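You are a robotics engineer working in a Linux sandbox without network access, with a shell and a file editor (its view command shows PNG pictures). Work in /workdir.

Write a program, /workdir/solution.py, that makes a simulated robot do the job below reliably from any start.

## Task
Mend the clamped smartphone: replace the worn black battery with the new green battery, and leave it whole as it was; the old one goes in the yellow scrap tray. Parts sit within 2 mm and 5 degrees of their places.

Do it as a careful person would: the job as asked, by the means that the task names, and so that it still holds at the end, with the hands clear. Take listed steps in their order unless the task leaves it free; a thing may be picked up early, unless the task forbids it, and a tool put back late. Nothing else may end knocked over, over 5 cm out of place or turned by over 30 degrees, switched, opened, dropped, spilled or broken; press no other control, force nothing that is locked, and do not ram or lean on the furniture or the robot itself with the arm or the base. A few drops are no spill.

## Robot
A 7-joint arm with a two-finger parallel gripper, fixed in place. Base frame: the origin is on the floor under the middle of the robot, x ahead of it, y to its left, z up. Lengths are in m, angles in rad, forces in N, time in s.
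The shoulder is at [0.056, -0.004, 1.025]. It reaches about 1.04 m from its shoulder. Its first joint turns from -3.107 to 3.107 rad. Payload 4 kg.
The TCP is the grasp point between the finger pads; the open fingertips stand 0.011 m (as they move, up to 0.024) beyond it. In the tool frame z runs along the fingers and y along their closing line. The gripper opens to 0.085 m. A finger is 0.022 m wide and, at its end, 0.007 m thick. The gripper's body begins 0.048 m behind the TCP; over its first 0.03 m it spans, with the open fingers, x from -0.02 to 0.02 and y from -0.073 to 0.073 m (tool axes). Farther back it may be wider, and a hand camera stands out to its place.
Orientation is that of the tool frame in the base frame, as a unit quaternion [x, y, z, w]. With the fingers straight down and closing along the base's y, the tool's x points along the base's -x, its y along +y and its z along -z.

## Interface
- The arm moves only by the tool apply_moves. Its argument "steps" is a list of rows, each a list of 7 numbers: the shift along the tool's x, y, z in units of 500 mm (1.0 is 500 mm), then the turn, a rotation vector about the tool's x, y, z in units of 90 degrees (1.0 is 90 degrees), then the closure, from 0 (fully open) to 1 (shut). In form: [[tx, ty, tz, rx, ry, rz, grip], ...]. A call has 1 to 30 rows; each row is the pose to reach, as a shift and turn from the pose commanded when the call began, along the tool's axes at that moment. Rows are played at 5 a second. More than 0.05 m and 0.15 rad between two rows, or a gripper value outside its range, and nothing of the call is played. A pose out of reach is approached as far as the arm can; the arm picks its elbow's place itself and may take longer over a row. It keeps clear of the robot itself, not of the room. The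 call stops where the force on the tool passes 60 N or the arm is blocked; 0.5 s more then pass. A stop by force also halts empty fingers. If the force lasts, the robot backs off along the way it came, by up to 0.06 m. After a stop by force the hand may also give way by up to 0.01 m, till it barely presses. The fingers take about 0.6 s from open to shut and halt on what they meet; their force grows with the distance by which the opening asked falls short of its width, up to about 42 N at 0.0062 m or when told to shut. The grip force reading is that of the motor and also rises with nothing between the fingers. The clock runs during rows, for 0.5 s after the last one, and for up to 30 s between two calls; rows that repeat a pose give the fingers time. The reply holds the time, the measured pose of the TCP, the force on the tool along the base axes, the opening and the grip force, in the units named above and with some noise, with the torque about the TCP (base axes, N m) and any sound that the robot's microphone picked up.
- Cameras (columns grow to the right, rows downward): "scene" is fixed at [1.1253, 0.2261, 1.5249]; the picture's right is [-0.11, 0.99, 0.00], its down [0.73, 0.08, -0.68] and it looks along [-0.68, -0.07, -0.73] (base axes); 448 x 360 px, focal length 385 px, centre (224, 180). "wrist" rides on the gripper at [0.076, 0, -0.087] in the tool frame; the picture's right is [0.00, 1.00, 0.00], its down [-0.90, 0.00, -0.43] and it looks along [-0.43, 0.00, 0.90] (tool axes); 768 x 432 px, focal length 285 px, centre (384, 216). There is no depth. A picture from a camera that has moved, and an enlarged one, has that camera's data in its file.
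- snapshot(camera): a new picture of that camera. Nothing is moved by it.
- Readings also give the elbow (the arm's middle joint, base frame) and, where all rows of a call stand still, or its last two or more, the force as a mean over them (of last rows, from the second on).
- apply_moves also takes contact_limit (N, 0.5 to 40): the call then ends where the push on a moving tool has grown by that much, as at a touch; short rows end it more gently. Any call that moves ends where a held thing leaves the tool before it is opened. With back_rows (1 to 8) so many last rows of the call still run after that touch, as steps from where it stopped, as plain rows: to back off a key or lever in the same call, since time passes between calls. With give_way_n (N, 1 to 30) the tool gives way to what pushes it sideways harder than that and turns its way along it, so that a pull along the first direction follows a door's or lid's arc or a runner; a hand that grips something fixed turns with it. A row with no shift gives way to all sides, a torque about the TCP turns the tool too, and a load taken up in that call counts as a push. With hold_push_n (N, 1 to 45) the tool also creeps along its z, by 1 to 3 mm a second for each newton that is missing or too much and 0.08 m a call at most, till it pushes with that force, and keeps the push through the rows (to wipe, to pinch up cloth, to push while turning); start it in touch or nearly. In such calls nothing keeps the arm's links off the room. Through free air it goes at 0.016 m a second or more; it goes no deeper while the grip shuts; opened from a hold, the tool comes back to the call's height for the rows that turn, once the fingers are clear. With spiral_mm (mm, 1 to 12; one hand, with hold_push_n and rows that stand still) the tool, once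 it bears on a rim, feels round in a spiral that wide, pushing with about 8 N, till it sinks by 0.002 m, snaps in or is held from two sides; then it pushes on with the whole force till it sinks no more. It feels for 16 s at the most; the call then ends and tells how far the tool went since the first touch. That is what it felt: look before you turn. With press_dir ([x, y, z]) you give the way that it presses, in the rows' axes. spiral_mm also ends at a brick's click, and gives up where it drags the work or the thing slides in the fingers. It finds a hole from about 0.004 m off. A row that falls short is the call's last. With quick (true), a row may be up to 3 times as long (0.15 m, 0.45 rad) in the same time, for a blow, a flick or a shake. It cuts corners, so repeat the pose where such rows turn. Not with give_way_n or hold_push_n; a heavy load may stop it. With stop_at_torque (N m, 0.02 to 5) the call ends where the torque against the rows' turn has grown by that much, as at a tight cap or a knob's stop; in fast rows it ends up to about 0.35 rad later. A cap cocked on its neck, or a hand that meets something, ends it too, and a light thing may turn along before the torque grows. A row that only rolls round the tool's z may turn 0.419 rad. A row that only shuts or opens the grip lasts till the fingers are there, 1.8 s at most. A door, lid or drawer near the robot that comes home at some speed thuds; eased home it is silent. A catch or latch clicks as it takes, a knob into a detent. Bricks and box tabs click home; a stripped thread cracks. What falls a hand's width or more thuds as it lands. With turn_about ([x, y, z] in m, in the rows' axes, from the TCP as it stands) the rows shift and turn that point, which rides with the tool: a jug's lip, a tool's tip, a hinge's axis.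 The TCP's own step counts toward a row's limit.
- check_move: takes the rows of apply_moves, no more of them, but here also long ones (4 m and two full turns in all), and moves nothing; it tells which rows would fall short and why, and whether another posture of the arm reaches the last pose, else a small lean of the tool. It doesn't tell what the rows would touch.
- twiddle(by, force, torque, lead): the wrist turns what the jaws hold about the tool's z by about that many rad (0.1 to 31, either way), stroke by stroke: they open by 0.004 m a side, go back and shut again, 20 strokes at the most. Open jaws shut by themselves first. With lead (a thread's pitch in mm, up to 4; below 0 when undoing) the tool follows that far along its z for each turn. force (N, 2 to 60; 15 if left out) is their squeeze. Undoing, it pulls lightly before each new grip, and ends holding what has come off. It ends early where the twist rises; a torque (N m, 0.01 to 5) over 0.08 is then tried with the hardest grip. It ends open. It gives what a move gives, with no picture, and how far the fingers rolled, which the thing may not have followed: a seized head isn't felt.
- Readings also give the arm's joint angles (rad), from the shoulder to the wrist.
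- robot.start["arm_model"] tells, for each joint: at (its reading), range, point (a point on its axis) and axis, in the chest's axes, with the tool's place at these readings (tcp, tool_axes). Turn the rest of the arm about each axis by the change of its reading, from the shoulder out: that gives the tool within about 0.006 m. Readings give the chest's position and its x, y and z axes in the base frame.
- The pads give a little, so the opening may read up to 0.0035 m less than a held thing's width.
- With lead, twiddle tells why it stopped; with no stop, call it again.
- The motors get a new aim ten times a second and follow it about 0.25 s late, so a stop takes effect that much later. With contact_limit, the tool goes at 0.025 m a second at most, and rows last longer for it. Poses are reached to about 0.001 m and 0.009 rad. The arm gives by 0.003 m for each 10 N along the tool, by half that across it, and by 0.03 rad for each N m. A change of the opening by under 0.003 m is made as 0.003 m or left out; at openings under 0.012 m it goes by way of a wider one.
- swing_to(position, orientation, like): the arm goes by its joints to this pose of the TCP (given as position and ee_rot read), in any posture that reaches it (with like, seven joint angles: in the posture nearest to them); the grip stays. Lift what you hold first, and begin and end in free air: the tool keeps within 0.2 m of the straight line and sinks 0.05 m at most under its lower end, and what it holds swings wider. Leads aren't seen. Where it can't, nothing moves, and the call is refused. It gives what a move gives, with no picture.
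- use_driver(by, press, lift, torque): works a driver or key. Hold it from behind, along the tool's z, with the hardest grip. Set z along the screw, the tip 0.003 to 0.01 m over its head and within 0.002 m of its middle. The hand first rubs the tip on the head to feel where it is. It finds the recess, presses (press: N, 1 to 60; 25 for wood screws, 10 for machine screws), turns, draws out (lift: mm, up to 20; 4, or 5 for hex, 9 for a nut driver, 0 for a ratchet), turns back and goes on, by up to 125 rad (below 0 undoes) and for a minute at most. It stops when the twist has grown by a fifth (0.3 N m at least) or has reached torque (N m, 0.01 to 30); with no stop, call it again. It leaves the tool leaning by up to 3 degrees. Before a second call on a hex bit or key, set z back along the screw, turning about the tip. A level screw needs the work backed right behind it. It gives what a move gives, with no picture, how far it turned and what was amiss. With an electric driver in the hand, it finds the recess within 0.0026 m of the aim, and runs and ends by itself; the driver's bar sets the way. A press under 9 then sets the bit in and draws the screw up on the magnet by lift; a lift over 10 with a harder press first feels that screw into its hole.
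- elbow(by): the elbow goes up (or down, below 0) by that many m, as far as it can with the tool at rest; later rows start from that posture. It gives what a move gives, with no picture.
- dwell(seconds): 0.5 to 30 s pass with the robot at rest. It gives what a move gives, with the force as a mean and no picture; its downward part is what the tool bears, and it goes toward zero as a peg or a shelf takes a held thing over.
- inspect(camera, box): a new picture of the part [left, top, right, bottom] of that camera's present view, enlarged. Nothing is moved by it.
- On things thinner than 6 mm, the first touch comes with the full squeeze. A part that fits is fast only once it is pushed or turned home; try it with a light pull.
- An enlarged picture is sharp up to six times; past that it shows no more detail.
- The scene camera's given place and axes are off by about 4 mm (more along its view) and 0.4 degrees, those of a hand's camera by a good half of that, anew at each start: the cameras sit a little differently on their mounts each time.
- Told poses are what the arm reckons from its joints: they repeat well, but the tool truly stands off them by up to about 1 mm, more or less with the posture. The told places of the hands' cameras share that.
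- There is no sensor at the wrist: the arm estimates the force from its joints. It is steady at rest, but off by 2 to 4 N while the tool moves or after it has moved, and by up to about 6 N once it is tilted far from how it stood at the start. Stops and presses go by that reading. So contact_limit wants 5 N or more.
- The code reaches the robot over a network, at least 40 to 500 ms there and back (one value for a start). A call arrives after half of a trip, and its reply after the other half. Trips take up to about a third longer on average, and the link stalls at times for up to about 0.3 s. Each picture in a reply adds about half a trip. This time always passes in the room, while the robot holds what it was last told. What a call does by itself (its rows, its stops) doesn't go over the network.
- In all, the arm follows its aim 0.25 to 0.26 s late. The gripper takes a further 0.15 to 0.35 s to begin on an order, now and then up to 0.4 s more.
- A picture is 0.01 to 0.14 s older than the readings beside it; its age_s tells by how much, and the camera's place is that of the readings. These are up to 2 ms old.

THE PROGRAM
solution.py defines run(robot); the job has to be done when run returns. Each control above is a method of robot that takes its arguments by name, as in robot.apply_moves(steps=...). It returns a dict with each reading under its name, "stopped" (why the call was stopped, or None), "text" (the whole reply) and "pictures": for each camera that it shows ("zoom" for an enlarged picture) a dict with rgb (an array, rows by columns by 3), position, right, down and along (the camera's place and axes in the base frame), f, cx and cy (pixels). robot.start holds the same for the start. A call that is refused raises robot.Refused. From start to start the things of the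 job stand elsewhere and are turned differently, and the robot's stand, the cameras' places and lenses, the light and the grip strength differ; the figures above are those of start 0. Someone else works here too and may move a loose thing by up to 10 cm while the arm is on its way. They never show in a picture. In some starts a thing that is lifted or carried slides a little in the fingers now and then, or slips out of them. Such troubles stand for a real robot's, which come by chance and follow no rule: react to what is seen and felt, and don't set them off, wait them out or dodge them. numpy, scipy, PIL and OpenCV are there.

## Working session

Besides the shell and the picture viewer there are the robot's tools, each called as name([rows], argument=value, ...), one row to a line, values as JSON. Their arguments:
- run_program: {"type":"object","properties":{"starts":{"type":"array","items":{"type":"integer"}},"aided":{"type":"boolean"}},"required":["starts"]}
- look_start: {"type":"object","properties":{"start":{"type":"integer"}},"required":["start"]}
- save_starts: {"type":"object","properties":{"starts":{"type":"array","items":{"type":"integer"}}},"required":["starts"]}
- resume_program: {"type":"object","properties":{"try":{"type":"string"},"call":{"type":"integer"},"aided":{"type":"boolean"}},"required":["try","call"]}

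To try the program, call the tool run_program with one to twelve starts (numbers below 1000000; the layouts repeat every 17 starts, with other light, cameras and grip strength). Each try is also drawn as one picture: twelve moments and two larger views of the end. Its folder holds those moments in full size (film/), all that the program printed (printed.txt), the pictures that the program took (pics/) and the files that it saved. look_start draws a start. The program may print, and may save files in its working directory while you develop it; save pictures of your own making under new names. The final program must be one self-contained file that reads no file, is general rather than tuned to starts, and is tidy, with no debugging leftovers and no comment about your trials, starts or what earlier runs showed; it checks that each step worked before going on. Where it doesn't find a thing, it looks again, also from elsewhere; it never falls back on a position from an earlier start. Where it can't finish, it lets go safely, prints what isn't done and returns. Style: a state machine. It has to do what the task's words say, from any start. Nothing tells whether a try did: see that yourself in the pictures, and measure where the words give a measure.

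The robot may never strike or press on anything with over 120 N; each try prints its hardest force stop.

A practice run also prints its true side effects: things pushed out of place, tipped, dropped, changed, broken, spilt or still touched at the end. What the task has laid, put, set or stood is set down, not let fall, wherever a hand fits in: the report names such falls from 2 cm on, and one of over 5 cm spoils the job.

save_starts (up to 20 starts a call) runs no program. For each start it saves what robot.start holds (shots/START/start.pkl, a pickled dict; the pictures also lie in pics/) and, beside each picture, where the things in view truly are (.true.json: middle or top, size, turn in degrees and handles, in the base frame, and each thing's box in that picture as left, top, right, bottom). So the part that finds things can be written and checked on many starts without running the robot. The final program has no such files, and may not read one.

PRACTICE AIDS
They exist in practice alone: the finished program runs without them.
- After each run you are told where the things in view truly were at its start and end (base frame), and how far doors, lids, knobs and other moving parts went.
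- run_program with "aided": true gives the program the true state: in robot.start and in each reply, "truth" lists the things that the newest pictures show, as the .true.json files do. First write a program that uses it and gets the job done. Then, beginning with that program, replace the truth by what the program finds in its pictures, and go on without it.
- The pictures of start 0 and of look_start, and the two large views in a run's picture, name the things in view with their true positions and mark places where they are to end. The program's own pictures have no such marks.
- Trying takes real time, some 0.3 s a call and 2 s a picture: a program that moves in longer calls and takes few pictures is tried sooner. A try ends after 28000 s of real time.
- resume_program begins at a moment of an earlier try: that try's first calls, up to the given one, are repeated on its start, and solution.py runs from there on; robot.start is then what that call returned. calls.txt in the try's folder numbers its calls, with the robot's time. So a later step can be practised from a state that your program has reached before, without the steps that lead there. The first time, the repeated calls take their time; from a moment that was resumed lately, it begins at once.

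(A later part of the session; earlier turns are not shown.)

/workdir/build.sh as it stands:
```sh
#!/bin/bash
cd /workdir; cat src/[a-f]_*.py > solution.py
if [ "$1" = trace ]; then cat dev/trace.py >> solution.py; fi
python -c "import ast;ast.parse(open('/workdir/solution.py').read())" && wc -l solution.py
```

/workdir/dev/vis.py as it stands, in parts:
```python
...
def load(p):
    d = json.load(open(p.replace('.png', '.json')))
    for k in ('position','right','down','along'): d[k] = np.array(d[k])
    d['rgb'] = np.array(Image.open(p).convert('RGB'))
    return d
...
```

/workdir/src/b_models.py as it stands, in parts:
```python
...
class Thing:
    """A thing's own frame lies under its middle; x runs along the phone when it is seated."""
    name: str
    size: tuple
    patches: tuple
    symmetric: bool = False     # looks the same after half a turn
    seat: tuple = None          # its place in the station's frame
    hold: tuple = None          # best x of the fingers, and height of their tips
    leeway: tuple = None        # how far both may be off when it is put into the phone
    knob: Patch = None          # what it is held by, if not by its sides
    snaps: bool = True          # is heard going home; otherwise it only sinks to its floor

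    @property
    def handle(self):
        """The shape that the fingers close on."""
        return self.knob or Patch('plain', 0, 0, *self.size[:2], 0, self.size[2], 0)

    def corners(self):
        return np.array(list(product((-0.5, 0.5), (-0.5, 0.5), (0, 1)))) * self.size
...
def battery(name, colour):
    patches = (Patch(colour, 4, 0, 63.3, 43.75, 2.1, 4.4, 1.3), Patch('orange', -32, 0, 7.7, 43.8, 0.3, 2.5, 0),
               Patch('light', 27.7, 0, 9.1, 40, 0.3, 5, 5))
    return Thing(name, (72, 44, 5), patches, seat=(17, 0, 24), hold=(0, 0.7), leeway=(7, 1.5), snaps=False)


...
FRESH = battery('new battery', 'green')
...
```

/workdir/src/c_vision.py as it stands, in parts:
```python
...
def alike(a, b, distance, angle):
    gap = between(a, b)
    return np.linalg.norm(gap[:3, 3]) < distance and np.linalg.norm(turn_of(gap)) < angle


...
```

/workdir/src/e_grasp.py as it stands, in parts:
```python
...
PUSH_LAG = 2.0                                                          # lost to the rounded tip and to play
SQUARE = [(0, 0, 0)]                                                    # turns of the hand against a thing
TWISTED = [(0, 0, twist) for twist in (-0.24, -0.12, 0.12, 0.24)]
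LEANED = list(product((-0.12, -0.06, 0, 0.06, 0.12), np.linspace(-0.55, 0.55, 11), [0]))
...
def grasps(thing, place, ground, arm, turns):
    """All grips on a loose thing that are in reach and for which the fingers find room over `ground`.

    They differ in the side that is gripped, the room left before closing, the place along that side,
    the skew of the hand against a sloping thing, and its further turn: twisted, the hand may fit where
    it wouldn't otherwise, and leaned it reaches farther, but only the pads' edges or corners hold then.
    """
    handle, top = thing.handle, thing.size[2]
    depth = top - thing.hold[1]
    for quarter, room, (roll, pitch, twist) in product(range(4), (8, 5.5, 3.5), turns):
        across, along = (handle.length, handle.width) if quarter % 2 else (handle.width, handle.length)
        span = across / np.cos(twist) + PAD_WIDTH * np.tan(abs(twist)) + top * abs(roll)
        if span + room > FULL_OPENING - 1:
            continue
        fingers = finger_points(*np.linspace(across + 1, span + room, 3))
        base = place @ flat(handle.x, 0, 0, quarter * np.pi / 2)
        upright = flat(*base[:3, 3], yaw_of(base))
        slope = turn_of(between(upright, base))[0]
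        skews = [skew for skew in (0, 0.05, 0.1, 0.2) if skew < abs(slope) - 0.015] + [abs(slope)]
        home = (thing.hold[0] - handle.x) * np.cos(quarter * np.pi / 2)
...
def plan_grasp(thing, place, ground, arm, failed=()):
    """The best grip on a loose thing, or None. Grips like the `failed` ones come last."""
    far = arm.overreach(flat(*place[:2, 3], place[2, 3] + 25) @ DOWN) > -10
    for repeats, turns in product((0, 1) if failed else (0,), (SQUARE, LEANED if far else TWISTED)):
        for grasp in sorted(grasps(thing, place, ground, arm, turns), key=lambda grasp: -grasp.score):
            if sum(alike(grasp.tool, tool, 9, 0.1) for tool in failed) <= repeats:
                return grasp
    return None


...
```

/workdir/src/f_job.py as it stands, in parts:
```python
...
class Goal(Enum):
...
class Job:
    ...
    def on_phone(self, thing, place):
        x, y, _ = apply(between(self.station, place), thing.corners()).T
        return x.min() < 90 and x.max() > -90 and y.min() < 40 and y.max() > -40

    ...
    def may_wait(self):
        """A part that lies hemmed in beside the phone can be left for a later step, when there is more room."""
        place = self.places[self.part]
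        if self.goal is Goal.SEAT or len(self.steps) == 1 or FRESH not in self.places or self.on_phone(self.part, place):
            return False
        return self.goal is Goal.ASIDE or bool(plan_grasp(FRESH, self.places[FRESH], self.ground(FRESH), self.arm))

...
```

```bash
cd /workdir; cat /tmp/lay2.py; cat /tmp/mc3.py; ls dev; cat dev/sum.sh; cat dev/trace.py; ls runs | tail -20
```

```text
exec(open('/tmp/mc3.py').read().split("for i in range(int")[0].replace("int(sys.argv[2])","0"))
for n in range(17):
    arm,S,tray,new=world(n)
    import re
    z=[l for r in sorted(glob.glob('/workdir/runs/0[23]*')) if os.path.exists(r+'/trace.txt') and int(r.split('start')[1])%17==n for l in open(r+'/trace.txt') if l.startswith('  measured new battery (')][0]
    v=[float(x) for x in re.findall(r'-?\d+\.\d',z)]; p=S@pose(v[:3],np.radians(v[3:]))
    j=Job.__new__(Job); j.station=S; j.arm=arm; j.steps=[(FRESH,Goal.SEAT)]
    j.places={TRAY:tray,COVER:S@flat(-180,-10,0,ACROSS),PLATE:S@flat(-262,-35,7,ACROSS),CONNECTOR:S@flat(-50,-16,28.5),FRESH:p}
    g=plan_grasp(FRESH,p,j.ground(),arm); j.grip=between(g.tool,p); arm.reply['width']=g.width/1000
    print(n,v,rel(S,g.tool@DOWN).round(0),g.width,g.opening,round(g.score,1),'direct' if j.grip_suits_seat() else [rel(S,r)[[0,1,5]].round(0).tolist() for r in j.free_rests()[:2]])
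    for th in (COVER,PLATE,CONNECTOR):
        j.steps=[(th,Goal.ASIDE)]; j.grip=j.square_grip(); arm.reply['width']=th.handle.width/1000
        r=rel(S,j.free_rests()[0])
        if np.abs(r[:3]-RESTS[th][0][:3]).max()>1 or abs(np.radians(r[5])-RESTS[th][0][3])>0.01: print('    ',th.name,r.round(0))
import sys
exec(open('/workdir/dev/ev.py').read().split("if __name__")[0])
rng=np.random.default_rng(int(sys.argv[2])); res={}
def any_(n,key):
    for m in [n]+[m for m in range(200,260) if m%17==n]:
        for f in ('scene','wrist'):
            for t in json.load(open(f'/workdir/shots/{m}/pics/000_{f}.true.json'))['things']:
                if key in t['name']: return dict(centre=t.get('centre',t.get('top')),yaw=t['yaw'])
def world(n):
    class R: start=pickle.load(open(f'/workdir/shots/{n}/start.pkl','rb'))
    arm=Arm(R); S=station(n); arm.aim=S@flat(0,0,100)@DOWN; arm.reply=dict(arm.reply)
    arm.reply['joint angles']=[0]*6+[np.pi+yaw_of(S)-arm.bearing(arm.aim)]
    f=lambda t:flat(*(1000*np.array(t['centre'][:2])),762,np.radians(t['yaw']))
    return arm,S,f(any_(n,'scrap tray')),f(any_(n,'green'))
for i in range(int(sys.argv[1])):
    n=rng.integers(17); arm,S,tray,new=world(n)
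    places={TRAY:tray,COVER:S@flat(-180,-10,0,ACROSS),PLATE:S@flat(-262,-35,7,ACROSS),CONNECTOR:S@flat(-50,-16,28.5)}
    ground=terrain(S,places); fixture=terrain(S,{})
    while True:
        d,a=rng.uniform(25,100),rng.uniform(-np.pi,np.pi)
        p=moved(new,(d*np.cos(a),d*np.sin(a),0))@flat(0,0,0,rng.normal(0,0.05))
        if ground(apply(p,FRESH.underside(2))).max()<762+7.5 and rel(S,p)[1]>-105: break
    p=settled(FRESH,p,ground); first=rel(S,p).round(0); k='x'; seq=[]
    for j in range(8):
        g=plan_grasp(FRESH,p,ground,arm)
        if g: k=j; break
        q=plan_push(FRESH,p,ground,fixture,arm)
        if q is None: break
        L=np.linalg.norm(q.way); gap=0
        tip=apply(q.tool,finger_points(q.opening)); tip=tip[tip[:,2]<tip[:,2].min()+2]
        u=q.way/L; gap=(apply(p,FRESH.corners())@u).min()-(tip@u).max()
        p=settled(FRESH,moved(p,u*(L-max(gap,0)-rng.uniform(1.5,3.5))),ground); seq.append((rel(S,p)[:2].round(0).tolist(),round(q.score,1)))
    res[k]=res.get(k,0)+1
    if k=='x' or k>2: print(n,k,first,seq,flush=True)
print(res)
ba.py
base.py
drop.py
e1.py
e2.py
e3.py
e4.py
e5.py
e6.py
ev.py
exp.sh
far.py
lay.py
mkdrop.sh
mont.py
mounts.pkl
refine.py
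sum.sh
trace.py
vis.py
vt.py
x0.npy
#!/bin/bash
# short digest of traced runs
for d in /workdir/runs/$1*; do echo "### $(basename $d) $(grep -c '' $d/calls.txt) calls; $(tail -1 $d/printed.txt | cut -c1-40)"; awk '/^== /{s=$2" "$3" "$4; printf "%s", (($2=="locate"||$2=="advance")?"":substr($2,1,3) substr($3,1,1) substr($4,1,1) " ")} /MISHAP/{printf "[%s] ", substr($0,11,40)} /measured.*None/{printf "{miss %s} ", $2} /held False/{printf "{unseen} "} /## DROP/{printf "DROP "} END{print ""}' $d/trace.txt | sed 's/grabc lifbc laybc gracp lifcp laycp gract lifct layct/ASIDE/; s/gract lifct insct prect gracp lifcp inscp precp grabc lifbc insbc prebc/CLOSE/'; done

# ======== development tracing (not part of the final program)
import pickle as _pickle, time as _time
_log = open('trace.txt', 'w', buffering=1); _J = [None]; _fits = []
def _rel(T):
    S = _J[0].station if _J[0] is not None and _J[0].station is not None else np.eye(4)
    g = between(S, T)
    if g[2, 2] < 0: g = g @ DOWN
    return '(%.1f %.1f %.1f | %.1f %.1f %.1f)' % (*g[:3, 3], *np.degrees(turn_of(g)))
def _L(*a): print(*a, file=_log)
def _wrap(cls, name, after):
    f = getattr(cls, name)
    def g(self, *a, **k):
        r = f(self, *a, **k); after(self, r, *a, **k); return r
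    setattr(cls, name, g)
for _s in State:
    if _s is State.END: continue
    def _mk(n):
        f = getattr(Job, n)
        def g(self):
            _J[0] = self; _L(f'== {n} {self.part.name} t={self.arm.reply["time_s"]} call={self.arm.robot._n}', *([np.round(self.arm.reply['joint angles'], 1)] if n in ('locate', 'survey') else []))
            try: return f(self)
            except Mishap as e: _L('!! MISHAP', e); raise
        setattr(Job, n, g)
    _mk(_s.name.lower())
_play = Arm.play
def _p(self, poses, **o):
    try: return _play(self, poses, **o)
    finally:
        r = self.reply; e = self.tool[:3, 3] - self.aim[:3, 3]
        if _J[0].station is not None: e = e @ _J[0].station[:3, :3]
        x = [l[:70] for l in r['text'].split('\n') if l.startswith(('heard', 'stopped', 'out of'))]
        _L('    mv', _rel(self.tool), 'e', np.round(e, 1), 'F', np.round(self.force).astype(int), 'w %.1f' % self.width, 'gf %d' % r['gripper_force'], *x)
Arm.play = _p
_fit = fit
def fit(thing, guess, views, slack, reach=4.0, mount_slack=None, sightings=None):
    r = _fit(thing, guess, views, slack, reach, mount_slack, sightings)
    _L('     fit', thing.name, len(views), _rel(guess), '->', _rel(r[0]), 'q %.2f' % r[1], *([np.round(r[2][:3, 3], 2), np.round(np.degrees(turn_of(r[2])), 2)] if mount_slack else []))
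    return r
_view = Eyes.view
def _v(self, reply, name):
    v = _view(self, reply, name); v.call = self.robot._n - 1
    for t in reply.get('truth', []):
        if 'tilt' in t and any(k in t['name'] for k in ('battery c', 'coil', 'back cover', 'black battery', 'green battery', 'scrap')):
            c = np.array(t['centre']) * 1000; c[2] = t['foot_top_z'][0] * 1000
            if _seen.get(t['name']) != (t['centre'], t['yaw'], t['tilt']):
                _seen[t['name']] = (t['centre'], t['yaw'], t['tilt']); _L('      TRUE', t['name'], _rel(flat(*c, np.radians(t['yaw']))), 'tilt', t['tilt'])
    _meta.append(dict(call=v.call, name=name, tool=v.tool, opening=v.opening, mount=self.mount, station=_J[0].station, part=_J[0].part.name))
    _pickle.dump(_meta, open('meta.pkl', 'wb')); return v
_seen = {}; _meta = []
Eyes.view = _v
def _held(self, r):
    _L('  held', r, 'part', _rel(self.arm.tool @ self.grip), 'offset', np.round((np.linalg.inv(self.grip) - np.linalg.inv(self.square_grip()))[:3, 3], 2), np.round(np.degrees(turn_of(self.square_grip() @ np.linalg.inv(self.grip))), 1))
    _meta[-1].update(kind='held', thing=self.part.name, place=self.arm.tool @ self.grip, ok=r); _pickle.dump(_meta, open('meta.pkl', 'wb'))
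_wrap(Job, 'see_held', _held)
def _meas(self, r, thing, near):
    _L('  measured', thing.name, None if r is None else _rel(r))
    for m in _meta[-2:]: m.update(kind='measure', thing=thing.name, place=r, near=near)
    _pickle.dump(_meta, open('meta.pkl', 'wb'))
_wrap(Job, 'measure', _meas)
_wrap(Arm, 'lower', lambda self, r, *a: _L('  lowered gap %.2f' % r))
_plan = plan_grasp
def plan_grasp(*a):
    t = _time.time(); g = _plan(*a); _L('  plan', g and (_rel(g.tool), g.width, g.opening, round(g.score, 2)), '%.1fs' % (_time.time() - t)); return g
_push = plan_push
def plan_push(*a):
    g = _push(*a); _L('  push', g and (_rel(g.tool), g.opening, round(g.score, 2), np.round(g.way @ _J[0].station[:3, :3], 1))); return g
_wrap(Arm, 'straighten', lambda self, r: _L('  straightened', np.round(self.reply['joint angles'], 2), np.round(self.tool[:3, 3]), self.reply['time_s'], self.reply['stopped']))
030_start104
030_start105
030_start106
030_start107
030_start108
030_start109
030_start110
030_start111
035_start100
035_start218
035_start238
035_start257
036_start238
037_start238
038_start111
038_start117
038_start121
038_start125
038_start128
038_start131
```

```bash
cd /workdir; ./build.sh; cat dev/ev.py | head -40; time python /tmp/lay2.py
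```

```text
1320 solution.py
"""re-run the measure pipeline on all traced measure pairs"""
import sys
exec(open('/workdir/dev/vt.py').read())
exec(open('/workdir/src/d_arm.py').read()+open('/workdir/src/e_grasp.py').read()+open('/workdir/src/f_job.py').read())
TH={t.name:t for t in (COVER,PLATE,CONNECTOR,WORN,FRESH,TRAY)}
_fit=fit; last=[0]
def fit(*a,**k):
    r=_fit(*a,**k); last[0]=max(last[0],r[1]) if len(a[2])>1 else last[0]; return r
def pairs(run):
    ms=loadrun(run); i=0
    while i<len(ms)-1:
        if ms[i].get('kind')=='measure': yield ms[i],ms[i+1]; i+=2
        else: i+=1
def redo(a,b):
    j=Job.__new__(Job); j.station=a['station']; j.places={}; j.hover=lambda *x,**k:None; j.vantage=lambda *x:np.eye(4)
    vs=[viewof(a),viewof(b)]*2
    class E:
        def close(s,*x): return vs.pop(0)
    j.eyes=E(); th=TH[a['thing']]; j.places={th:a['near']}; last[0]=0
    return j.measure(th,a['near']),last[0]
if __name__=='__main__':
    key=sys.argv[1]
    for run in sorted(os.path.basename(p) for pat in sys.argv[2:] for p in glob.glob(f'/workdir/runs/{pat}*')):
        for a,b in list(pairs(run))[:40]:
            if key in a['thing']:
                P,q=redo(a,b); S=a['station']
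                print(run,a['call'],a['thing'][:6],'near',rel(S,a['near'])[:3].round(0),'->',None if P is None else rel(S,P).round(1),'q %.2f'%q, 'was', a['place'] is not None)
0 [140.5, 18.6, 6.5, 16.7, 0.1, -2.4] [140.  14.  27.  11.  -0.  -2.] 44 52.0 3.5 [[162.0, -59.0, 0.0], [152.0, -59.0, 0.0]]
1 [165.1, -17.2, 4.4, -9.1, 1.3, -13.8] [185. -18.  27.  -9.   1. -14.] 44 52.0 3.8 [[162.0, -59.0, 0.0], [152.0, -59.0, 0.0]]
2 [174.0, 34.0, 7.0, -0.4, -0.1, 1.0] [174.  34.  29.   0.  -0.   1.] 44 52.0 4.4 direct
3 [162.6, -20.5, 3.6, -7.1, -1.4, -19.2] [166. -19.  26.  -7.   1. -19.] 44 52.0 4.3 direct
4 [179.6, -29.7, 4.3, -10.5, -0.1, 0.1] [180. -27.  26.  -8.  -0.   0.] 44 52.0 4.2 direct
5 [140.9, -39.2, 4.8, -13.8, -0.5, -0.9] [141. -36.  26.  -8.   0.  -1.] 44 52.0 3.3 [[162.0, -59.0, 0.0], [152.0, -59.0, 0.0]]
6 [141.5, -11.4, 0.2, -0.5, 0.1, -13.2] [117.  -6.  22.  -0.  -0.  -6.] 44 54.97145741510284 3.3 [[162.0, -59.0, 0.0], [152.0, -59.0, 0.0]]
7 [148.9, -60.1, 7.0, -0.0, -0.1, 0.9] [149. -60.  29.   0.  -0.   1.] 44 52.0 4.4 direct
8 [143.6, -17.8, -0.6, -0.3, 0.2, 1.0] [122. -18.  22.   0.  -0.   1.] 44 52.0 3.7 [[162.0, -59.0, 0.0], [152.0, -59.0, 0.0]]
9 [150.3, -16.7, -0.2, -0.2, -0.1, 13.9] [153. -29.  16.  -0.  -0. -76.] 72 80.0 3.1 [[152.0, -59.0, 0.0], [162.0, 35.0, 0.0]]
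10 [153.5, -29.8, 4.0, -10.2, -0.2, -2.7] [154. -27.  26.  -7.   0.  -3.] 44 52.0 4.2 direct
11 [145.5, -18.5, -0.3, -0.4, 0.2, -3.6] [124. -17.  22.  -0.  -0.  -4.] 44 52.0 3.7 [[162.0, -59.0, 0.0], [152.0, -59.0, 0.0]]
12 [166.0, 7.7, 4.6, 8.3, 1.2, -18.0] [165.   5.  27.   8.  -1. -18.] 44 52.0 4.4 direct
13 [165.2, -60.4, 7.0, -0.3, 0.0, -0.0] [165. -60.  29.  -0.  -0.   0.] 44 52.0 4.4 direct
14 [135.4, -56.0, 7.0, -0.2, -0.1, -4.1] [135. -56.  29.  -0.  -0.  -4.] 44 52.0 4.4 direct
15 [154.1, -25.1, 3.3, -7.2, -0.9, -8.9] [173. -26.  25.  -4.   0.  -9.] 44 52.0 3.7 [[162.0, -59.0, 0.0], [152.0, -59.0, 0.0]]
16 [148.4, -63.2, 7.0, -0.1, -0.1, 6.7] [148. -63.  29.   0.  -0.   7.] 44 52.0 4.4 direct
real	0m17.616s
user	0m17.367s
sys	0m0.151s
```

```bash
cd /workdir; cp -r src /tmp/src_prev; python - <<'E'
import re
p='src/e_grasp.py'; s=open(p).read()
s=s.replace("""    handle, top = thing.handle, thing.size[2]
    depth = top - thing.hold[1]
    for quarter, room, (roll, pitch, twist) in product(range(4), (8, 5.5, 3.5), turns):
        across, along = (handle.length, handle.width) if quarter % 2 else (handle.width, handle.length)
""","""    handle = thing.handle
    for quarter, room, (roll, pitch, twist) in product(range(4), (8, 5.5, 3.5), turns):
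        across, along = (handle.length, handle.width) if quarter % 2 else (handle.width, handle.length)
        top = thing.thin_end if quarter % 2 and thing.thin_end else thing.size[2]
        depth = top - thing.hold[1]
""")
s=s.replace("""    for repeats, turns in product((0, 1) if failed else (0,), (SQUARE, LEANED if far else TWISTED)):
        for grasp in sorted(grasps(thing, place, ground, arm, turns), key=lambda grasp: -grasp.score):
            if sum(alike(grasp.tool, tool, 9, 0.1) for tool in failed) <= repeats:
                return grasp
""","""    choices = ((SQUARE, GOOD_GRASP), (SQUARE + (LEANED if far else TWISTED), -np.inf))
    for repeats, (turns, least) in product((0, 1) if failed else (0,), choices):
        for grasp in sorted(grasps(thing, place, ground, arm, turns), key=lambda grasp: -grasp.score):
            if grasp.score > least and sum(alike(grasp.tool, tool, 9, 0.1) for tool in failed) <= repeats:
                return grasp
""")
s=s.replace("""SQUARE = [(0, 0, 0)] ""","""GOOD_GRASP = 1.8                                                        # score
SQUARE = [(0, 0, 0)] """)
open(p,'w').write(s)
p='src/b_models.py'; s=open(p).read()
s=s.replace("""    snaps: bool = True ""","""    thin_end: float = None      # its height at one end, if that is lower than the rest
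    snaps: bool = True """)
s=s.replace("""    return Thing(name, (72, 44, 5), patches, seat=(17, 0, 24), hold=(0, 0.7), leeway=(7, 1.5), snaps=False)""","""    return Thing(name, (72, 44, 5), patches,
                 seat=(17, 0, 24), hold=(0, 0.7), leeway=(7, 1.5), thin_end=2.5, snaps=False)""")
open(p,'w').write(s)
E
./build.sh; python /tmp/lay2.py & timeout 560 python /tmp/mc3.py 120 1; wait
```

```text
1325 solution.py
0 [140.5, 18.6, 6.5, 16.7, 0.1, -2.4] [140.  14.  27.  11.  -0.  -2.] 44 52.0 3.5 [[162.0, -59.0, 0.0], [152.0, -59.0, 0.0]]
1 [165.1, -17.2, 4.4, -9.1, 1.3, -13.8] [185. -18.  27.  -9.   1. -14.] 44 52.0 3.8 [[162.0, -59.0, 0.0], [152.0, -59.0, 0.0]]
2 [174.0, 34.0, 7.0, -0.4, -0.1, 1.0] [174.  34.  29.   0.  -0.   1.] 44 52.0 4.4 direct
3 [162.6, -20.5, 3.6, -7.1, -1.4, -19.2] [166. -19.  26.  -7.   1. -19.] 44 52.0 4.3 direct
4 [179.6, -29.7, 4.3, -10.5, -0.1, 0.1] [180. -27.  26.  -8.  -0.   0.] 44 52.0 4.2 direct
5 [140.9, -39.2, 4.8, -13.8, -0.5, -0.9] [141. -36.  26.  -8.   0.  -1.] 44 52.0 3.3 [[162.0, -59.0, 0.0], [152.0, -59.0, 0.0]]
6 [141.5, -11.4, 0.2, -0.5, 0.1, -13.2] [117.  -6.  22.  -0.  -0.  -6.] 44 54.97145741510284 3.3 [[162.0, -59.0, 0.0], [152.0, -59.0, 0.0]]
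7 [148.9, -60.1, 7.0, -0.0, -0.1, 0.9] [149. -60.  29.   0.  -0.   1.] 44 52.0 4.4 direct
8 [143.6, -17.8, -0.6, -0.3, 0.2, 1.0] [122. -18.  22.   0.  -0.   1.] 44 52.0 3.7 [[162.0, -59.0, 0.0], [152.0, -59.0, 0.0]]
9 [150.3, -16.7, -0.2, -0.2, -0.1, 13.9] [121. -24.  22.   0.  -0.   0.] 44 58.68210968370346 2.2 [[162.0, -59.0, 0.0], [152.0, -59.0, 0.0]]
10 [153.5, -29.8, 4.0, -10.2, -0.2, -2.7] [154. -27.  26.  -7.   0.  -3.] 44 52.0 4.2 direct
11 [145.5, -18.5, -0.3, -0.4, 0.2, -3.6] [124. -17.  22.  -0.  -0.  -4.] 44 52.0 3.7 [[162.0, -59.0, 0.0], [152.0, -59.0, 0.0]]
12 [166.0, 7.7, 4.6, 8.3, 1.2, -18.0] [165.   5.  27.   8.  -1. -18.] 44 52.0 4.4 direct
13 [165.2, -60.4, 7.0, -0.3, 0.0, -0.0] [165. -60.  29.  -0.  -0.   0.] 44 52.0 4.4 direct
14 [135.4, -56.0, 7.0, -0.2, -0.1, -4.1] [135. -56.  29.  -0.  -0.  -4.] 44 52.0 4.4 direct
15 [154.1, -25.1, 3.3, -7.2, -0.9, -8.9] [173. -26.  25.  -4.   0.  -9.] 44 52.0 3.7 [[162.0, -59.0, 0.0], [152.0, -59.0, 0.0]]
16 [148.4, -63.2, 7.0, -0.1, -0.1, 6.7] [148. -63.  29.   0.  -0.   7.] 44 52.0 4.4 direct
{0: 120}
```

```bash
cd /workdir; grep -n -A32 "== grasp connector" runs/038_start117/trace.txt | head -120 | cut -c1-170
```

```text
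390:== grasp connector t=319.1 call=241
391-    mv (-23.9 -0.2 79.4 | 0.3 -0.0 -0.2) e [ 0.1 -0.2 -0.6] F [1 0 0] w 32.4 gf 0
392-    mv (-24.1 0.2 70.9 | 0.3 -0.0 -0.2) e [-0.1  0.2 -0.5] F [0 0 1] w 32.4 gf 0
393-    mv (-24.2 0.2 71.1 | 0.3 -0.0 -0.2) e [-0.2  0.2 -0.3] F [0 0 1] w 32.4 gf 0
394-    mv (-23.9 0.0 50.4 | 0.3 -0.0 -0.2) e [-0.   0.1 -1.1] F [0 0 3] w 32.0 gf 0
395-  lowered gap -1.12
396-    mv (-23.9 0.1 51.5 | 0.3 -0.0 -0.2) e [ 0.   0.2 -0.8] F [0 0 2] w 32.4 gf 0
397-    mv (-24.0 -0.5 52.7 | 0.3 -0.0 -0.2) e [-0.1 -0.3  0.4] F [ 0 -1  2] w 24.1 gf 20
398-    mv (-24.0 -0.3 52.8 | 0.3 -0.0 -0.3) e [-0.1 -0.2  0.5] F [ 0 -1  4] w 24.1 gf 41
399-     fit connector 1 (-21.4 0.5 29.0 | 0.1 0.0 0.0) -> (-21.7 0.5 28.3 | 0.1 0.9 0.0) q 0.90
400-     fit connector 1 (-21.7 0.5 28.3 | 0.1 0.9 0.0) -> (-21.7 0.5 28.3 | 0.1 1.0 0.0) q 0.90
401-  held True part (-21.7 0.5 28.3 | 0.1 1.0 0.0) offset [-0.1  -0.11  2.05] [-0.3 -1.   0.3]
402-== lift connector t=330.7 call=250
403-    mv (-24.0 1.7 55.3 | 0.2 0.1 -0.2) e [0. 0. 0.] F [ 0 -1  1] w 15.8 gf 0 stopped in row 1: the held thing left the tool; the commanded pose is 
404-!! MISHAP it slipped out of the fingers
405-== recover connector t=332.1 call=251
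406-    mv (-24.1 1.2 54.8 | 0.1 0.0 -0.2) e [-0.1 -0.5 -0.5] F [-2 -2  0] w 23.0 gf 0
407-    mv (-24.5 1.7 85.1 | 0.3 0.1 -0.2) e [-0.3  0.  -0.1] F [ 0  0 -1] w 22.7 gf 0
408-== locate connector t=334.6 call=253 [ 0.7  1.2 -0.4  0.6  0.3  1.4  1.4]
409-    mv (-23.7 1.4 95.0 | 0.2 0.1 -0.2) e [ 0.4 -0.3 -0. ] F [ 1 -1 -1] w 22.7 gf 0
410-    mv (-21.1 -48.7 117.0 | -0.1 0.1 -0.2) e [ 0.2 -0.4 -0. ] F [1 0 0] w 85.3 gf 0
411-    mv (-21.2 1.3 116.1 | -0.3 0.1 -0.2) e [ 0.1 -0.3 -0.6] F [ 0 -1  0] w 85.3 gf 0
412-     fit connector 1 (-21.4 1.8 27.0 | -0.1 1.1 0.1) -> (-21.1 -0.1 26.9 | -0.3 -0.2 0.0) q 0.91
413-     fit connector 2 (-21.1 -0.1 26.9 | -0.3 -0.2 0.0) -> (-21.0 -0.1 26.8 | -0.9 0.3 -0.2) q 0.91
414-     fit connector 1 (-20.8 -0.2 27.0 | -0.0 -0.0 -180.0) -> (-21.0 -0.1 26.9 | 0.4 -0.6 -180.0) q 0.91
415-     fit connector 2 (-21.0 -0.1 26.9 | 0.4 -0.6 -180.0) -> (-21.0 -0.1 26.8 | 0.5 1.3 179.8) q 0.91
416-     fit connector 1 (-20.8 -0.2 27.0 | 0.0 -0.0 0.0) -> (-21.0 -0.1 26.9 | -0.4 -0.3 0.0) q 0.91
417-     fit connector 2 (-21.0 -0.1 26.9 | -0.4 -0.3 0.0) -> (-21.0 -0.1 26.8 | -0.9 0.3 -0.2) q 0.91
418-     fit connector 1 (-21.4 0.5 27.0 | -0.0 -0.0 -165.0) -> (-21.0 -0.1 26.9 | 0.4 0.6 -179.6) q 0.91
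419-     fit connector 2 (-21.0 -0.1 26.9 | 0.4 0.6 -179.6) -> (-21.0 -0.1 26.8 | 0.6 1.3 179.8) q 0.91
420-     fit connector 2 (-21.0 -0.1 27.0 | -0.0 -0.0 -0.2) -> (-21.1 -0.1 27.0 | -0.0 0.0 0.2) q 0.91
421-  measured connector (-21.1 -0.1 27.0 | -0.0 0.0 0.2)
422:== grasp connector t=340.7 call=260
423-    mv (-23.8 0.0 80.2 | 0.3 -0.1 -0.2) e [0.3 0.1 0.2] F [ 1 -1  0] w 31.7 gf 0
424-    mv (-23.9 0.4 71.2 | 0.2 -0.2 -0.2) e [0.2 0.5 0.3] F [-1  0  2] w 31.7 gf 0
425-    mv (-24.0 0.1 71.3 | 0.3 -0.1 -0.2) e [0.1 0.2 0.4] F [-1  0  2] w 31.7 gf 0
426-    mv (-23.8 0.0 50.5 | 0.2 -0.2 -0.2) e [ 0.3  0.2 -0.2] F [-1  0  1] w 31.7 gf 0
427-  lowered gap -0.17
428-    mv (-23.8 0.2 51.0 | 0.3 -0.1 -0.2) e [0.3 0.4 0. ] F [-1  0  1] w 31.7 gf 0
429-    mv (-23.7 -0.0 52.4 | 0.0 -0.1 -0.2) e [0.4 0.2 1.4] F [ 0 -1  3] w 24.1 gf 16
430-    mv (-23.7 -0.0 52.5 | 0.0 -0.1 -0.2) e [0.4 0.2 1.5] F [ 0 -1  4] w 24.1 gf 41
431-== lift connector t=351.5 call=267
432-    mv (-23.8 0.0 58.5 | 0.0 -0.1 -0.2) e [0.2 0.2 1.1] F [ 0 -2  1] w 24.1 gf 41 heard: pop
433-      TRUE battery connector (-21.2 -0.1 33.6 | 0.0 -0.0 0.0) tilt 0
434-     fit connector 1 (-21.2 -0.0 32.6 | -0.0 -0.0 0.0) -> (-21.0 0.1 32.8 | -0.0 0.0 0.0) q 1.00
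435-     fit connector 1 (-21.0 0.1 32.8 | -0.0 0.0 0.0) -> (-21.1 0.1 32.9 | -0.0 0.1 0.0) q 1.00
436-  held True part (-21.1 0.1 32.9 | -0.0 0.1 0.0) offset [ 0.18 -0.17  0.84] [-0.1 -0.2  0.2]
437-== lay connector t=354.9 call=270
438-    mv (-23.6 0.7 62.9 | 0.0 -0.1 -0.2) e [0.4 0.8 0.6] F [-1 -1  0] w 24.1 gf 41
439-    mv (-52.4 -15.9 62.5 | -0.1 -0.1 -0.1) e [0.3 0.2 0.2] F [ 1 -1  1] w 24.1 gf 0
440-    mv (-52.3 -16.0 61.6 | 0.0 -0.1 -0.2) e [0.5 0.1 0.6] F [ 0 -2  1] w 24.1 gf 42
441-      TRUE battery connector (-49.5 -15.7 36.6 | 0.0 -0.0 0.0) tilt 0
442-     fit connector 1 (-49.5 -15.9 36.4 | -0.0 0.1 0.0) -> (-49.5 -15.7 36.5 | -0.0 -0.0 -0.0) q 0.95
443-     fit connector 1 (-49.5 -15.7 36.5 | -0.0 -0.0 -0.0) -> (-49.5 -15.7 36.6 | -0.0 -0.0 -0.0) q 0.95
444-  held True part (-49.5 -15.7 36.6 | -0.0 -0.0 -0.0) offset [ 0.25 -0.37  0.61] [-0.1 -0.1  0.1]
445-    mv (-52.3 -16.0 61.8 | 0.0 -0.1 -0.2) e [0.5 0.4 0.8] F [ 1 -2  1] w 24.1 gf 41
446-    mv (-52.8 -16.1 54.1 | 0.0 -0.1 -0.2) e [-0.   0.3  0. ] F [-1  0  2] w 24.1 gf 42 stopped in row 7: the force on the tool changed by as much as was aske
447-  lowered gap 0.31
448-    mv (-52.8 -16.1 54.0 | 0.0 -0.1 -0.2) e [-0.   0.3 -0.1] F [-1  0  2] w 31.0 gf 0
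449-    mv (-52.3 -16.2 72.9 | 0.0 -0.1 -0.2) e [ 0.3  0.1 -0.8] F [0 0 1] w 31.0 gf 0
450-== locate connector t=366.1 call=279 [ 0.7  1.1 -0.4  0.7  0.3  1.3  1.4]
451-    mv (-52.6 -16.7 95.0 | 0.0 -0.1 -0.0) e [ 0.  -0.3 -0. ] F [ 0 -1  1] w 31.0 gf 0
452-    mv (-49.5 -65.7 118.0 | -0.1 -0.1 -0.2) e [ 0.4  0.  -0.6] F [-1 -1  2] w 85.3 gf 0
453-      TRUE battery connector (-50.2 -16.4 28.6 | 0.0 -0.0 0.0) tilt 0
454-    mv (-50.2 -16.7 117.9 | -0.3 -0.1 -0.0) e [-0.1 -0.7 -0.6] F [-1 -2  1] w 85.3 gf 0
--
963:== grasp connector t=751.9 call=615
964-  plan ('(-52.7 -16.0 53.1 | -0.0 -0.0 -0.1)', 24, np.float64(32.0), np.float64(4.3)) 0.4s
965-    mv (-52.8 -15.6 80.4 | -0.0 0.1 -0.0) e [-0.2  0.4  0.4] F [ 0 -1  1] w 32.0 gf 0
966-    mv (-52.7 -15.6 73.2 | -0.0 0.1 -0.0) e [-0.   0.4  0.1] F [0 0 2] w 32.0 gf 0
967-    mv (-52.9 -15.5 73.3 | -0.0 0.1 -0.0) e [-0.2  0.5  0.2] F [ 0 -1  1] w 32.0 gf 0
968-     fit connector 1 (-49.7 -16.0 28.4 | -0.1 0.1 -0.1) -> (-49.5 -15.8 28.4 | -0.1 0.1 0.1) q 1.00
969-    mv (-52.5 -15.7 52.7 | -0.0 0.1 -0.0) e [ 0.1  0.6 -0.3] F [0 0 2] w 32.0 gf 0
970-  lowered gap -0.29
971-    mv (-52.6 -15.5 52.9 | -0.0 0.1 -0.0) e [-0.   0.7 -0.4] F [0 0 2] w 32.0 gf 0
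972-    mv (-52.6 -15.5 53.0 | -0.0 0.1 -0.0) e [-0.   0.7 -0.3] F [0 0 2] w 24.1 gf 21
973-    mv (-52.6 -15.5 53.0 | -0.0 0.1 -0.0) e [-0.   0.7 -0.3] F [0 0 2] w 24.1 gf 42
974-== lift connector t=764.0 call=624
975-    mv (-52.5 -15.7 59.3 | -0.0 0.1 -0.0) e [ 0.1  0.4 -0. ] F [-1 -1  0] w 24.1 gf 42
976-      TRUE battery connector (-50.2 -15.0 34.6 | 0.0 -0.0 0.0) tilt 0
977-     fit connector 1 (-49.5 -15.8 34.3 | -0.1 0.1 -0.1) -> (-49.8 -15.7 34.6 | -0.1 0.1 -0.1) q 1.00
978-     fit connector 1 (-49.8 -15.7 34.6 | -0.1 0.1 -0.1) -> (-49.9 -15.7 34.7 | -0.1 0.1 -0.1) q 1.00
979-  held True part (-49.9 -15.7 34.7 | -0.1 0.1 -0.1) offset [ 0.45 -0.11 -0.52] [-0. -0. -0.]
980-== insert connector t=766.7 call=627
981-    mv (-52.4 -16.0 62.8 | -0.0 0.1 -0.0) e [0.1 0.1 0.6] F [ 0 -1 -1] w 24.1 gf 42
982-    mv (-24.1 0.1 65.5 | 0.1 0.9 -0.0) e [-0.2 -0.2 -0. ] F [-1 -1  3] w 24.1 gf 41
983-      TRUE battery connector (-21.9 0.6 41.6 | 0.0 -0.0 0.0) tilt 1
984-     fit connector 1 (-21.9 0.2 41.5 | 0.1 0.9 -0.1) -> (-22.0 -0.0 41.6 | 0.1 1.1 0.0) q 1.00
985-     fit connector 1 (-22.0 -0.0 41.6 | 0.1 1.1 0.0) -> (-22.0 -0.1 41.7 | 0.1 1.1 0.0) q 1.00
986-  held True part (-22.0 -0.1 41.7 | 0.1 1.1 0.0) offset [ 0.42  0.16 -0.68] [-0.  -0.3  0.1]
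987-    mv (-23.9 1.1 63.3 | 0.2 0.8 -0.0) e [ 0.   0.4 -0. ] F [0 0 2] w 24.1 gf 42
988-    mv (-23.9 0.9 61.4 | 0.2 0.8 -0.0) e [-0.   0.2  0. ] F [0 0 2] w 24.1 gf 42
989-    mv (-24.0 1.1 59.2 | 0.2 0.8 -0.0) e [-0.1  0.4 -0.1] F [0 0 2] w 24.1 gf 42
990-    mv (-23.4 0.5 52.4 | 0.2 0.8 -0.0) e [ 0.5 -0.1  0. ] F [1 0 3] w 24.1 gf 43 stopped in row 7: the force on the tool changed by as much as was aske
991-  lowered gap 0.04
992-    mv (-23.7 0.7 51.9 | 0.0 0.5 -0.0) e [ 0.2  0.  -0.5] F [ 0 -1  2] w 31.0 gf 0
993-    mv (-23.8 0.6 71.7 | 0.0 0.5 -0.0) e [ 0.1 -0.  -0.5] F [0 0 0] w 31.0 gf 0
994-== press connector t=779.1 call=637
995-    mv (-21.1 -0.7 67.1 | -0.1 -0.0 -0.0) e [-0.3 -0.7  0. ] F [0 1 1] w 0.0 gf 35
```

```bash
cd /workdir; for d in runs/03[058]*; do echo $(basename $d) $(awk '/== grasp connector/{n++} n==1 && /^    mv/{l=$0; if(/gf [1-9]/ && !p){}} n==1 && /held/{print l; print $0; exit}' $d/trace.txt | cut -c1-130); done
```

```text
030_start100
030_start101 mv (-24.3 -0.0 52.3 | -0.2 -0.1 0.2) e [-0.4 -0.1 0.3] F [1 1 0] w 24.0 gf 33 held True part (-21.2 0.1 26.9 | -0.1 0.1 0.1) offset [-0.19 -0.17 0.75] [ 0.1 -0.2 -0.2]
030_start102
030_start103 mv (-23.5 0.1 51.9 | -0.1 -0.0 0.2) e [0.4 0.4 0.9] F [ 1 -1 1] w 24.0 gf 48 held True part (-20.8 -0.0 26.5 | -0.0 0.3 0.1) offset [0.25 0.1 0.68] [ 0.1 -0.3 -0.1]
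030_start104 mv (-24.2 0.2 52.0 | 0.1 -0.1 0.3) e [-0.4 0.5 0.7] F [0 0 3] w 24.1 gf 42 held True part (-20.7 -0.2 26.7 | 0.1 0.2 0.0) offset [-0.56 0.42 0.58] [-0.1 -0.2 -0.3]
030_start105 mv (-24.9 -0.1 52.0 | 0.0 -0.1 0.0) e [-1.2 0.2 0.7] F [-1 0 2] w 24.2 gf 40 held True part (-21.1 0.0 26.9 | 0.0 -0.0 -0.0) offset [-0.75 -0.11 0.38] [-0. -0.1 -0. ]
030_start106 mv (-23.9 0.1 51.9 | -0.1 0.2 0.2) e [0.1 0.2 0.2] F [0 0 2] w 24.0 gf 44 held True part (-21.0 0.2 26.6 | -0.1 0.1 0.0) offset [ 0.03 -0.22 0.64] [ 0. 0.1 -0.2]
030_start107 mv (-23.9 -0.7 52.3 | -0.0 -0.3 0.1) e [ 0.3 -0. 1.2] F [-1 1 2] w 23.9 gf 32 held True part (-21.2 -0.2 26.6 | 0.0 0.3 -0.1) offset [ 0.19 -0.45 1.02] [ 0. -0.5 -0.2]
030_start108 mv (-23.5 0.3 52.4 | -0.2 -0.2 0.0) e [0.9 0.3 0.4] F [-2 -1 2] w 24.0 gf 31 held True part (-20.9 0.1 26.8 | 0.0 0.1 0.0) offset [0.42 0.18 0.87] [ 0.2 -0.3 -0. ]
030_start109 mv (-24.1 0.0 51.7 | 0.0 -0.0 0.0) e [-0.1 0.5 0. ] F [3 3 0] w 24.0 gf 32 held True part (-21.0 -0.0 27.0 | 0.0 0.1 0.0) offset [-0.16 0.08 0.02] [ 0. -0.1 -0. ]
030_start110 mv (-23.9 0.3 52.1 | 0.3 -0.0 0.2) e [0.2 0.3 0.4] F [0 1 0] w 24.1 gf 41 held True part (-21.2 -0.2 26.7 | 0.1 0.2 0.1) offset [0.22 0.54 0.67] [-0.2 -0.2 -0.1]
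030_start111 mv (-24.3 0.1 52.2 | 0.1 -0.1 -0.0) e [-0.2 0.1 1.3] F [ 0 -1 3] w 24.1 gf 33 held True part (-21.3 -0.2 26.9 | 0.1 0.0 0.0) offset [-0.06 0.25 0.59] [-0.1 -0.1 0. ]
035_start100 mv (-24.3 0.2 51.7 | 0.0 -0.1 -0.1) e [-0.1 0.3 0.2] F [0 0 0] w 24.1 gf 47 held True part (-21.1 -0.1 27.0 | 0.0 0.2 0.0) offset [-0.33 0.31 -0. ] [-0. -0.3 0.1]
035_start218 mv (-23.5 -0.1 51.8 | 0.1 -0.1 0.1) e [0.6 0.1 0.4] F [-2 0 4] w 24.1 gf 39 held True part (-21.0 -0.1 26.9 | -0.0 -0.0 0.0) offset [ 0.44 -0.06 0.21] [-0.2 -0. -0.1]
035_start238 mv (-24.4 0.2 52.1 | -0.0 0.1 -0.0) e [-0.2 0.4 0.8] F [-2 0 2] w 24.0 gf 39 held True part (-21.2 -0.2 26.8 | 0.0 0.1 0.1) offset [-0.28 0.39 0.63] [0. 0. 0.1]
035_start257 mv (-23.2 0.3 51.9 | -0.2 -0.2 0.1) e [0.7 0.1 0.9] F [0 0 1] w 24.0 gf 42 held True part (-20.9 0.1 26.5 | -0.0 0.3 0.1) offset [0.49 0.2 0.7 ] [ 0.1 -0.5 -0. ]
038_start111 mv (-23.9 0.1 52.0 | 0.0 -0.1 -0.2) e [0.1 0. 0.6] F [0 0 5] w 24.1 gf 33 held True part (-21.0 0.0 26.8 | -0.2 0.4 0.3) offset [-0.12 0.04 0.51] [-0.3 -0.7 0.5]
038_start117 mv (-24.0 -0.3 52.8 | 0.3 -0.0 -0.3) e [-0.1 -0.2 0.5] F [ 0 -1 4] w 24.1 gf 41 held True part (-21.7 0.5 28.3 | 0.1 1.0 0.0) offset [-0.1 -0.11 2.05] [-0.3 -1. 0.3]
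038_start121 mv (-23.7 -0.2 52.1 | 0.0 0.3 0.1) e [-0.1 -0. 1. ] F [ 0 0 -1] w 24.0 gf 30 held True part (-20.9 -0.2 26.6 | -0.0 0.3 0.1) offset [ 0.13 -0.03 0.75] [-0.1 -0. -0.1]
038_start125 mv (-24.6 0.2 52.2 | 0.3 -0.0 0.1) e [-0.5 0.4 0.7] F [1 4 1] w 23.9 gf 35 held True part (-20.8 -0.2 27.0 | 0.1 0.3 0.0) offset [-0.88 0.38 0.55] [-0.2 -0.3 -0.1]
038_start128 mv (-23.4 -0.0 52.2 | 0.0 -0.1 -0.1) e [ 0.2 -0. 0.9] F [ 0 -1 4] w 24.0 gf 42 held True part (-21.0 -0.4 26.8 | 0.1 0.2 0.0) offset [0.49 0.34 0.72] [ 0. -0.3 0.1]
038_start131 mv (-24.2 -0.2 52.3 | 0.0 -0.0 -0.0) e [-0.1 -0.1 0.6] F [ 0 -2 3] w 24.0 gf 35 held True part (-21.1 -0.0 26.9 | 0.0 0.2 -0.0) offset [-0.18 -0.2 0.74] [ 0. -0.2 -0. ]
```

```bash
cd /workdir; awk 'length>120{print FILENAME": "FNR": "length}' src/*.py; python -m pyflakes solution.py 2>&1 | head; python - <<'E'
import ast,re
s=open('/workdir/solution.py').read()
names=set(re.findall(r'\b[A-Za-z_][A-Za-z_0-9]*\b',s))
t=ast.parse(s)
defs=[]
for n in ast.walk(t):
    if isinstance(n,(ast.FunctionDef,ast.ClassDef)): defs.append(n.name)
    elif isinstance(n,ast.Name) and isinstance(n.ctx,ast.Store): defs.append(n.id)
    elif isinstance(n,ast.Attribute) and isinstance(n.ctx,ast.Store): defs.append(n.attr)
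    elif isinstance(n,ast.arg): defs.append(n.arg)
    elif isinstance(n,ast.alias): defs.append(n.asname or n.name)
print([d for d in set(defs) if len(re.findall(r'\b'+d+r'\b',s))<2])
E
cat start0/pics/000_scene.true.json 2>/dev/null | head -c 200; python - <<'E'
import json
for t in json.load(open('/workdir/shots/0/pics/000_scene.true.json'))['things']: print(t['name'], t.get('centre',t.get('top')), t.get('size'))
E
```

```text
src/f_job.py: 115: 121
python3.13: No module named pyflakes
['lay', 'give_up', 'survey', 'press', 'locate', 'nudge', 'recover', 'insert', 'advance']
new green battery [0.533, 0.32, 0.771] [0.072, 0.044, 0.005]
phone back cover [0.421, 0.407, 0.797] [0.147, 0.072, 0.021]
yellow scrap tray [0.594, 0.211, 0.766] [0.076, 0.116]
scrap tray [0.594, 0.211, 0.772] [0.085, 0.125, 0.02]
phone leaflet [0.767, 0.063, 0.829] [0.29, 0.199, 0.138]
```

View /workdir/start0/pics/000_wrist.png

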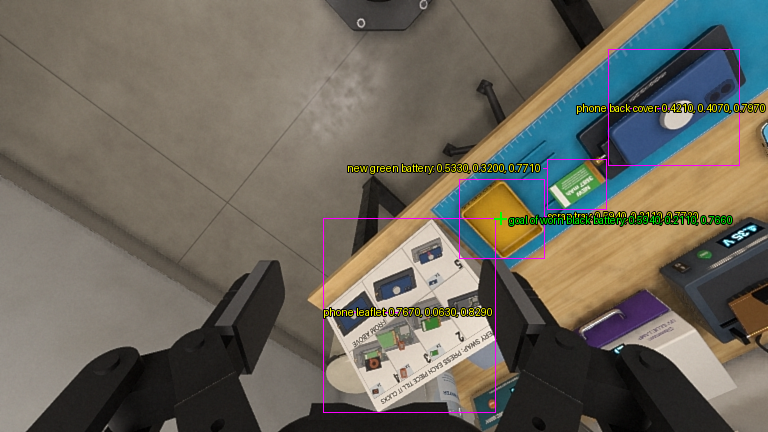

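```bash
cd /workdir; python - <<'E'
p='src/f_job.py'; s=open(p).read()
s=s.replace("""        place = self.places[self.part]
        if self.goal is Goal.SEAT or len(self.steps) == 1 or FRESH not in self.places or self.on_phone(self.part, place):
            return False
""","""        needed = self.goal is Goal.SEAT or len(self.steps) == 1
        if needed or FRESH not in self.places or self.on_phone(self.part, self.places[self.part]):
            return False
""")
open(p,'w').write(s)
E
./build.sh trace
```

```text
1393 solution.py
```

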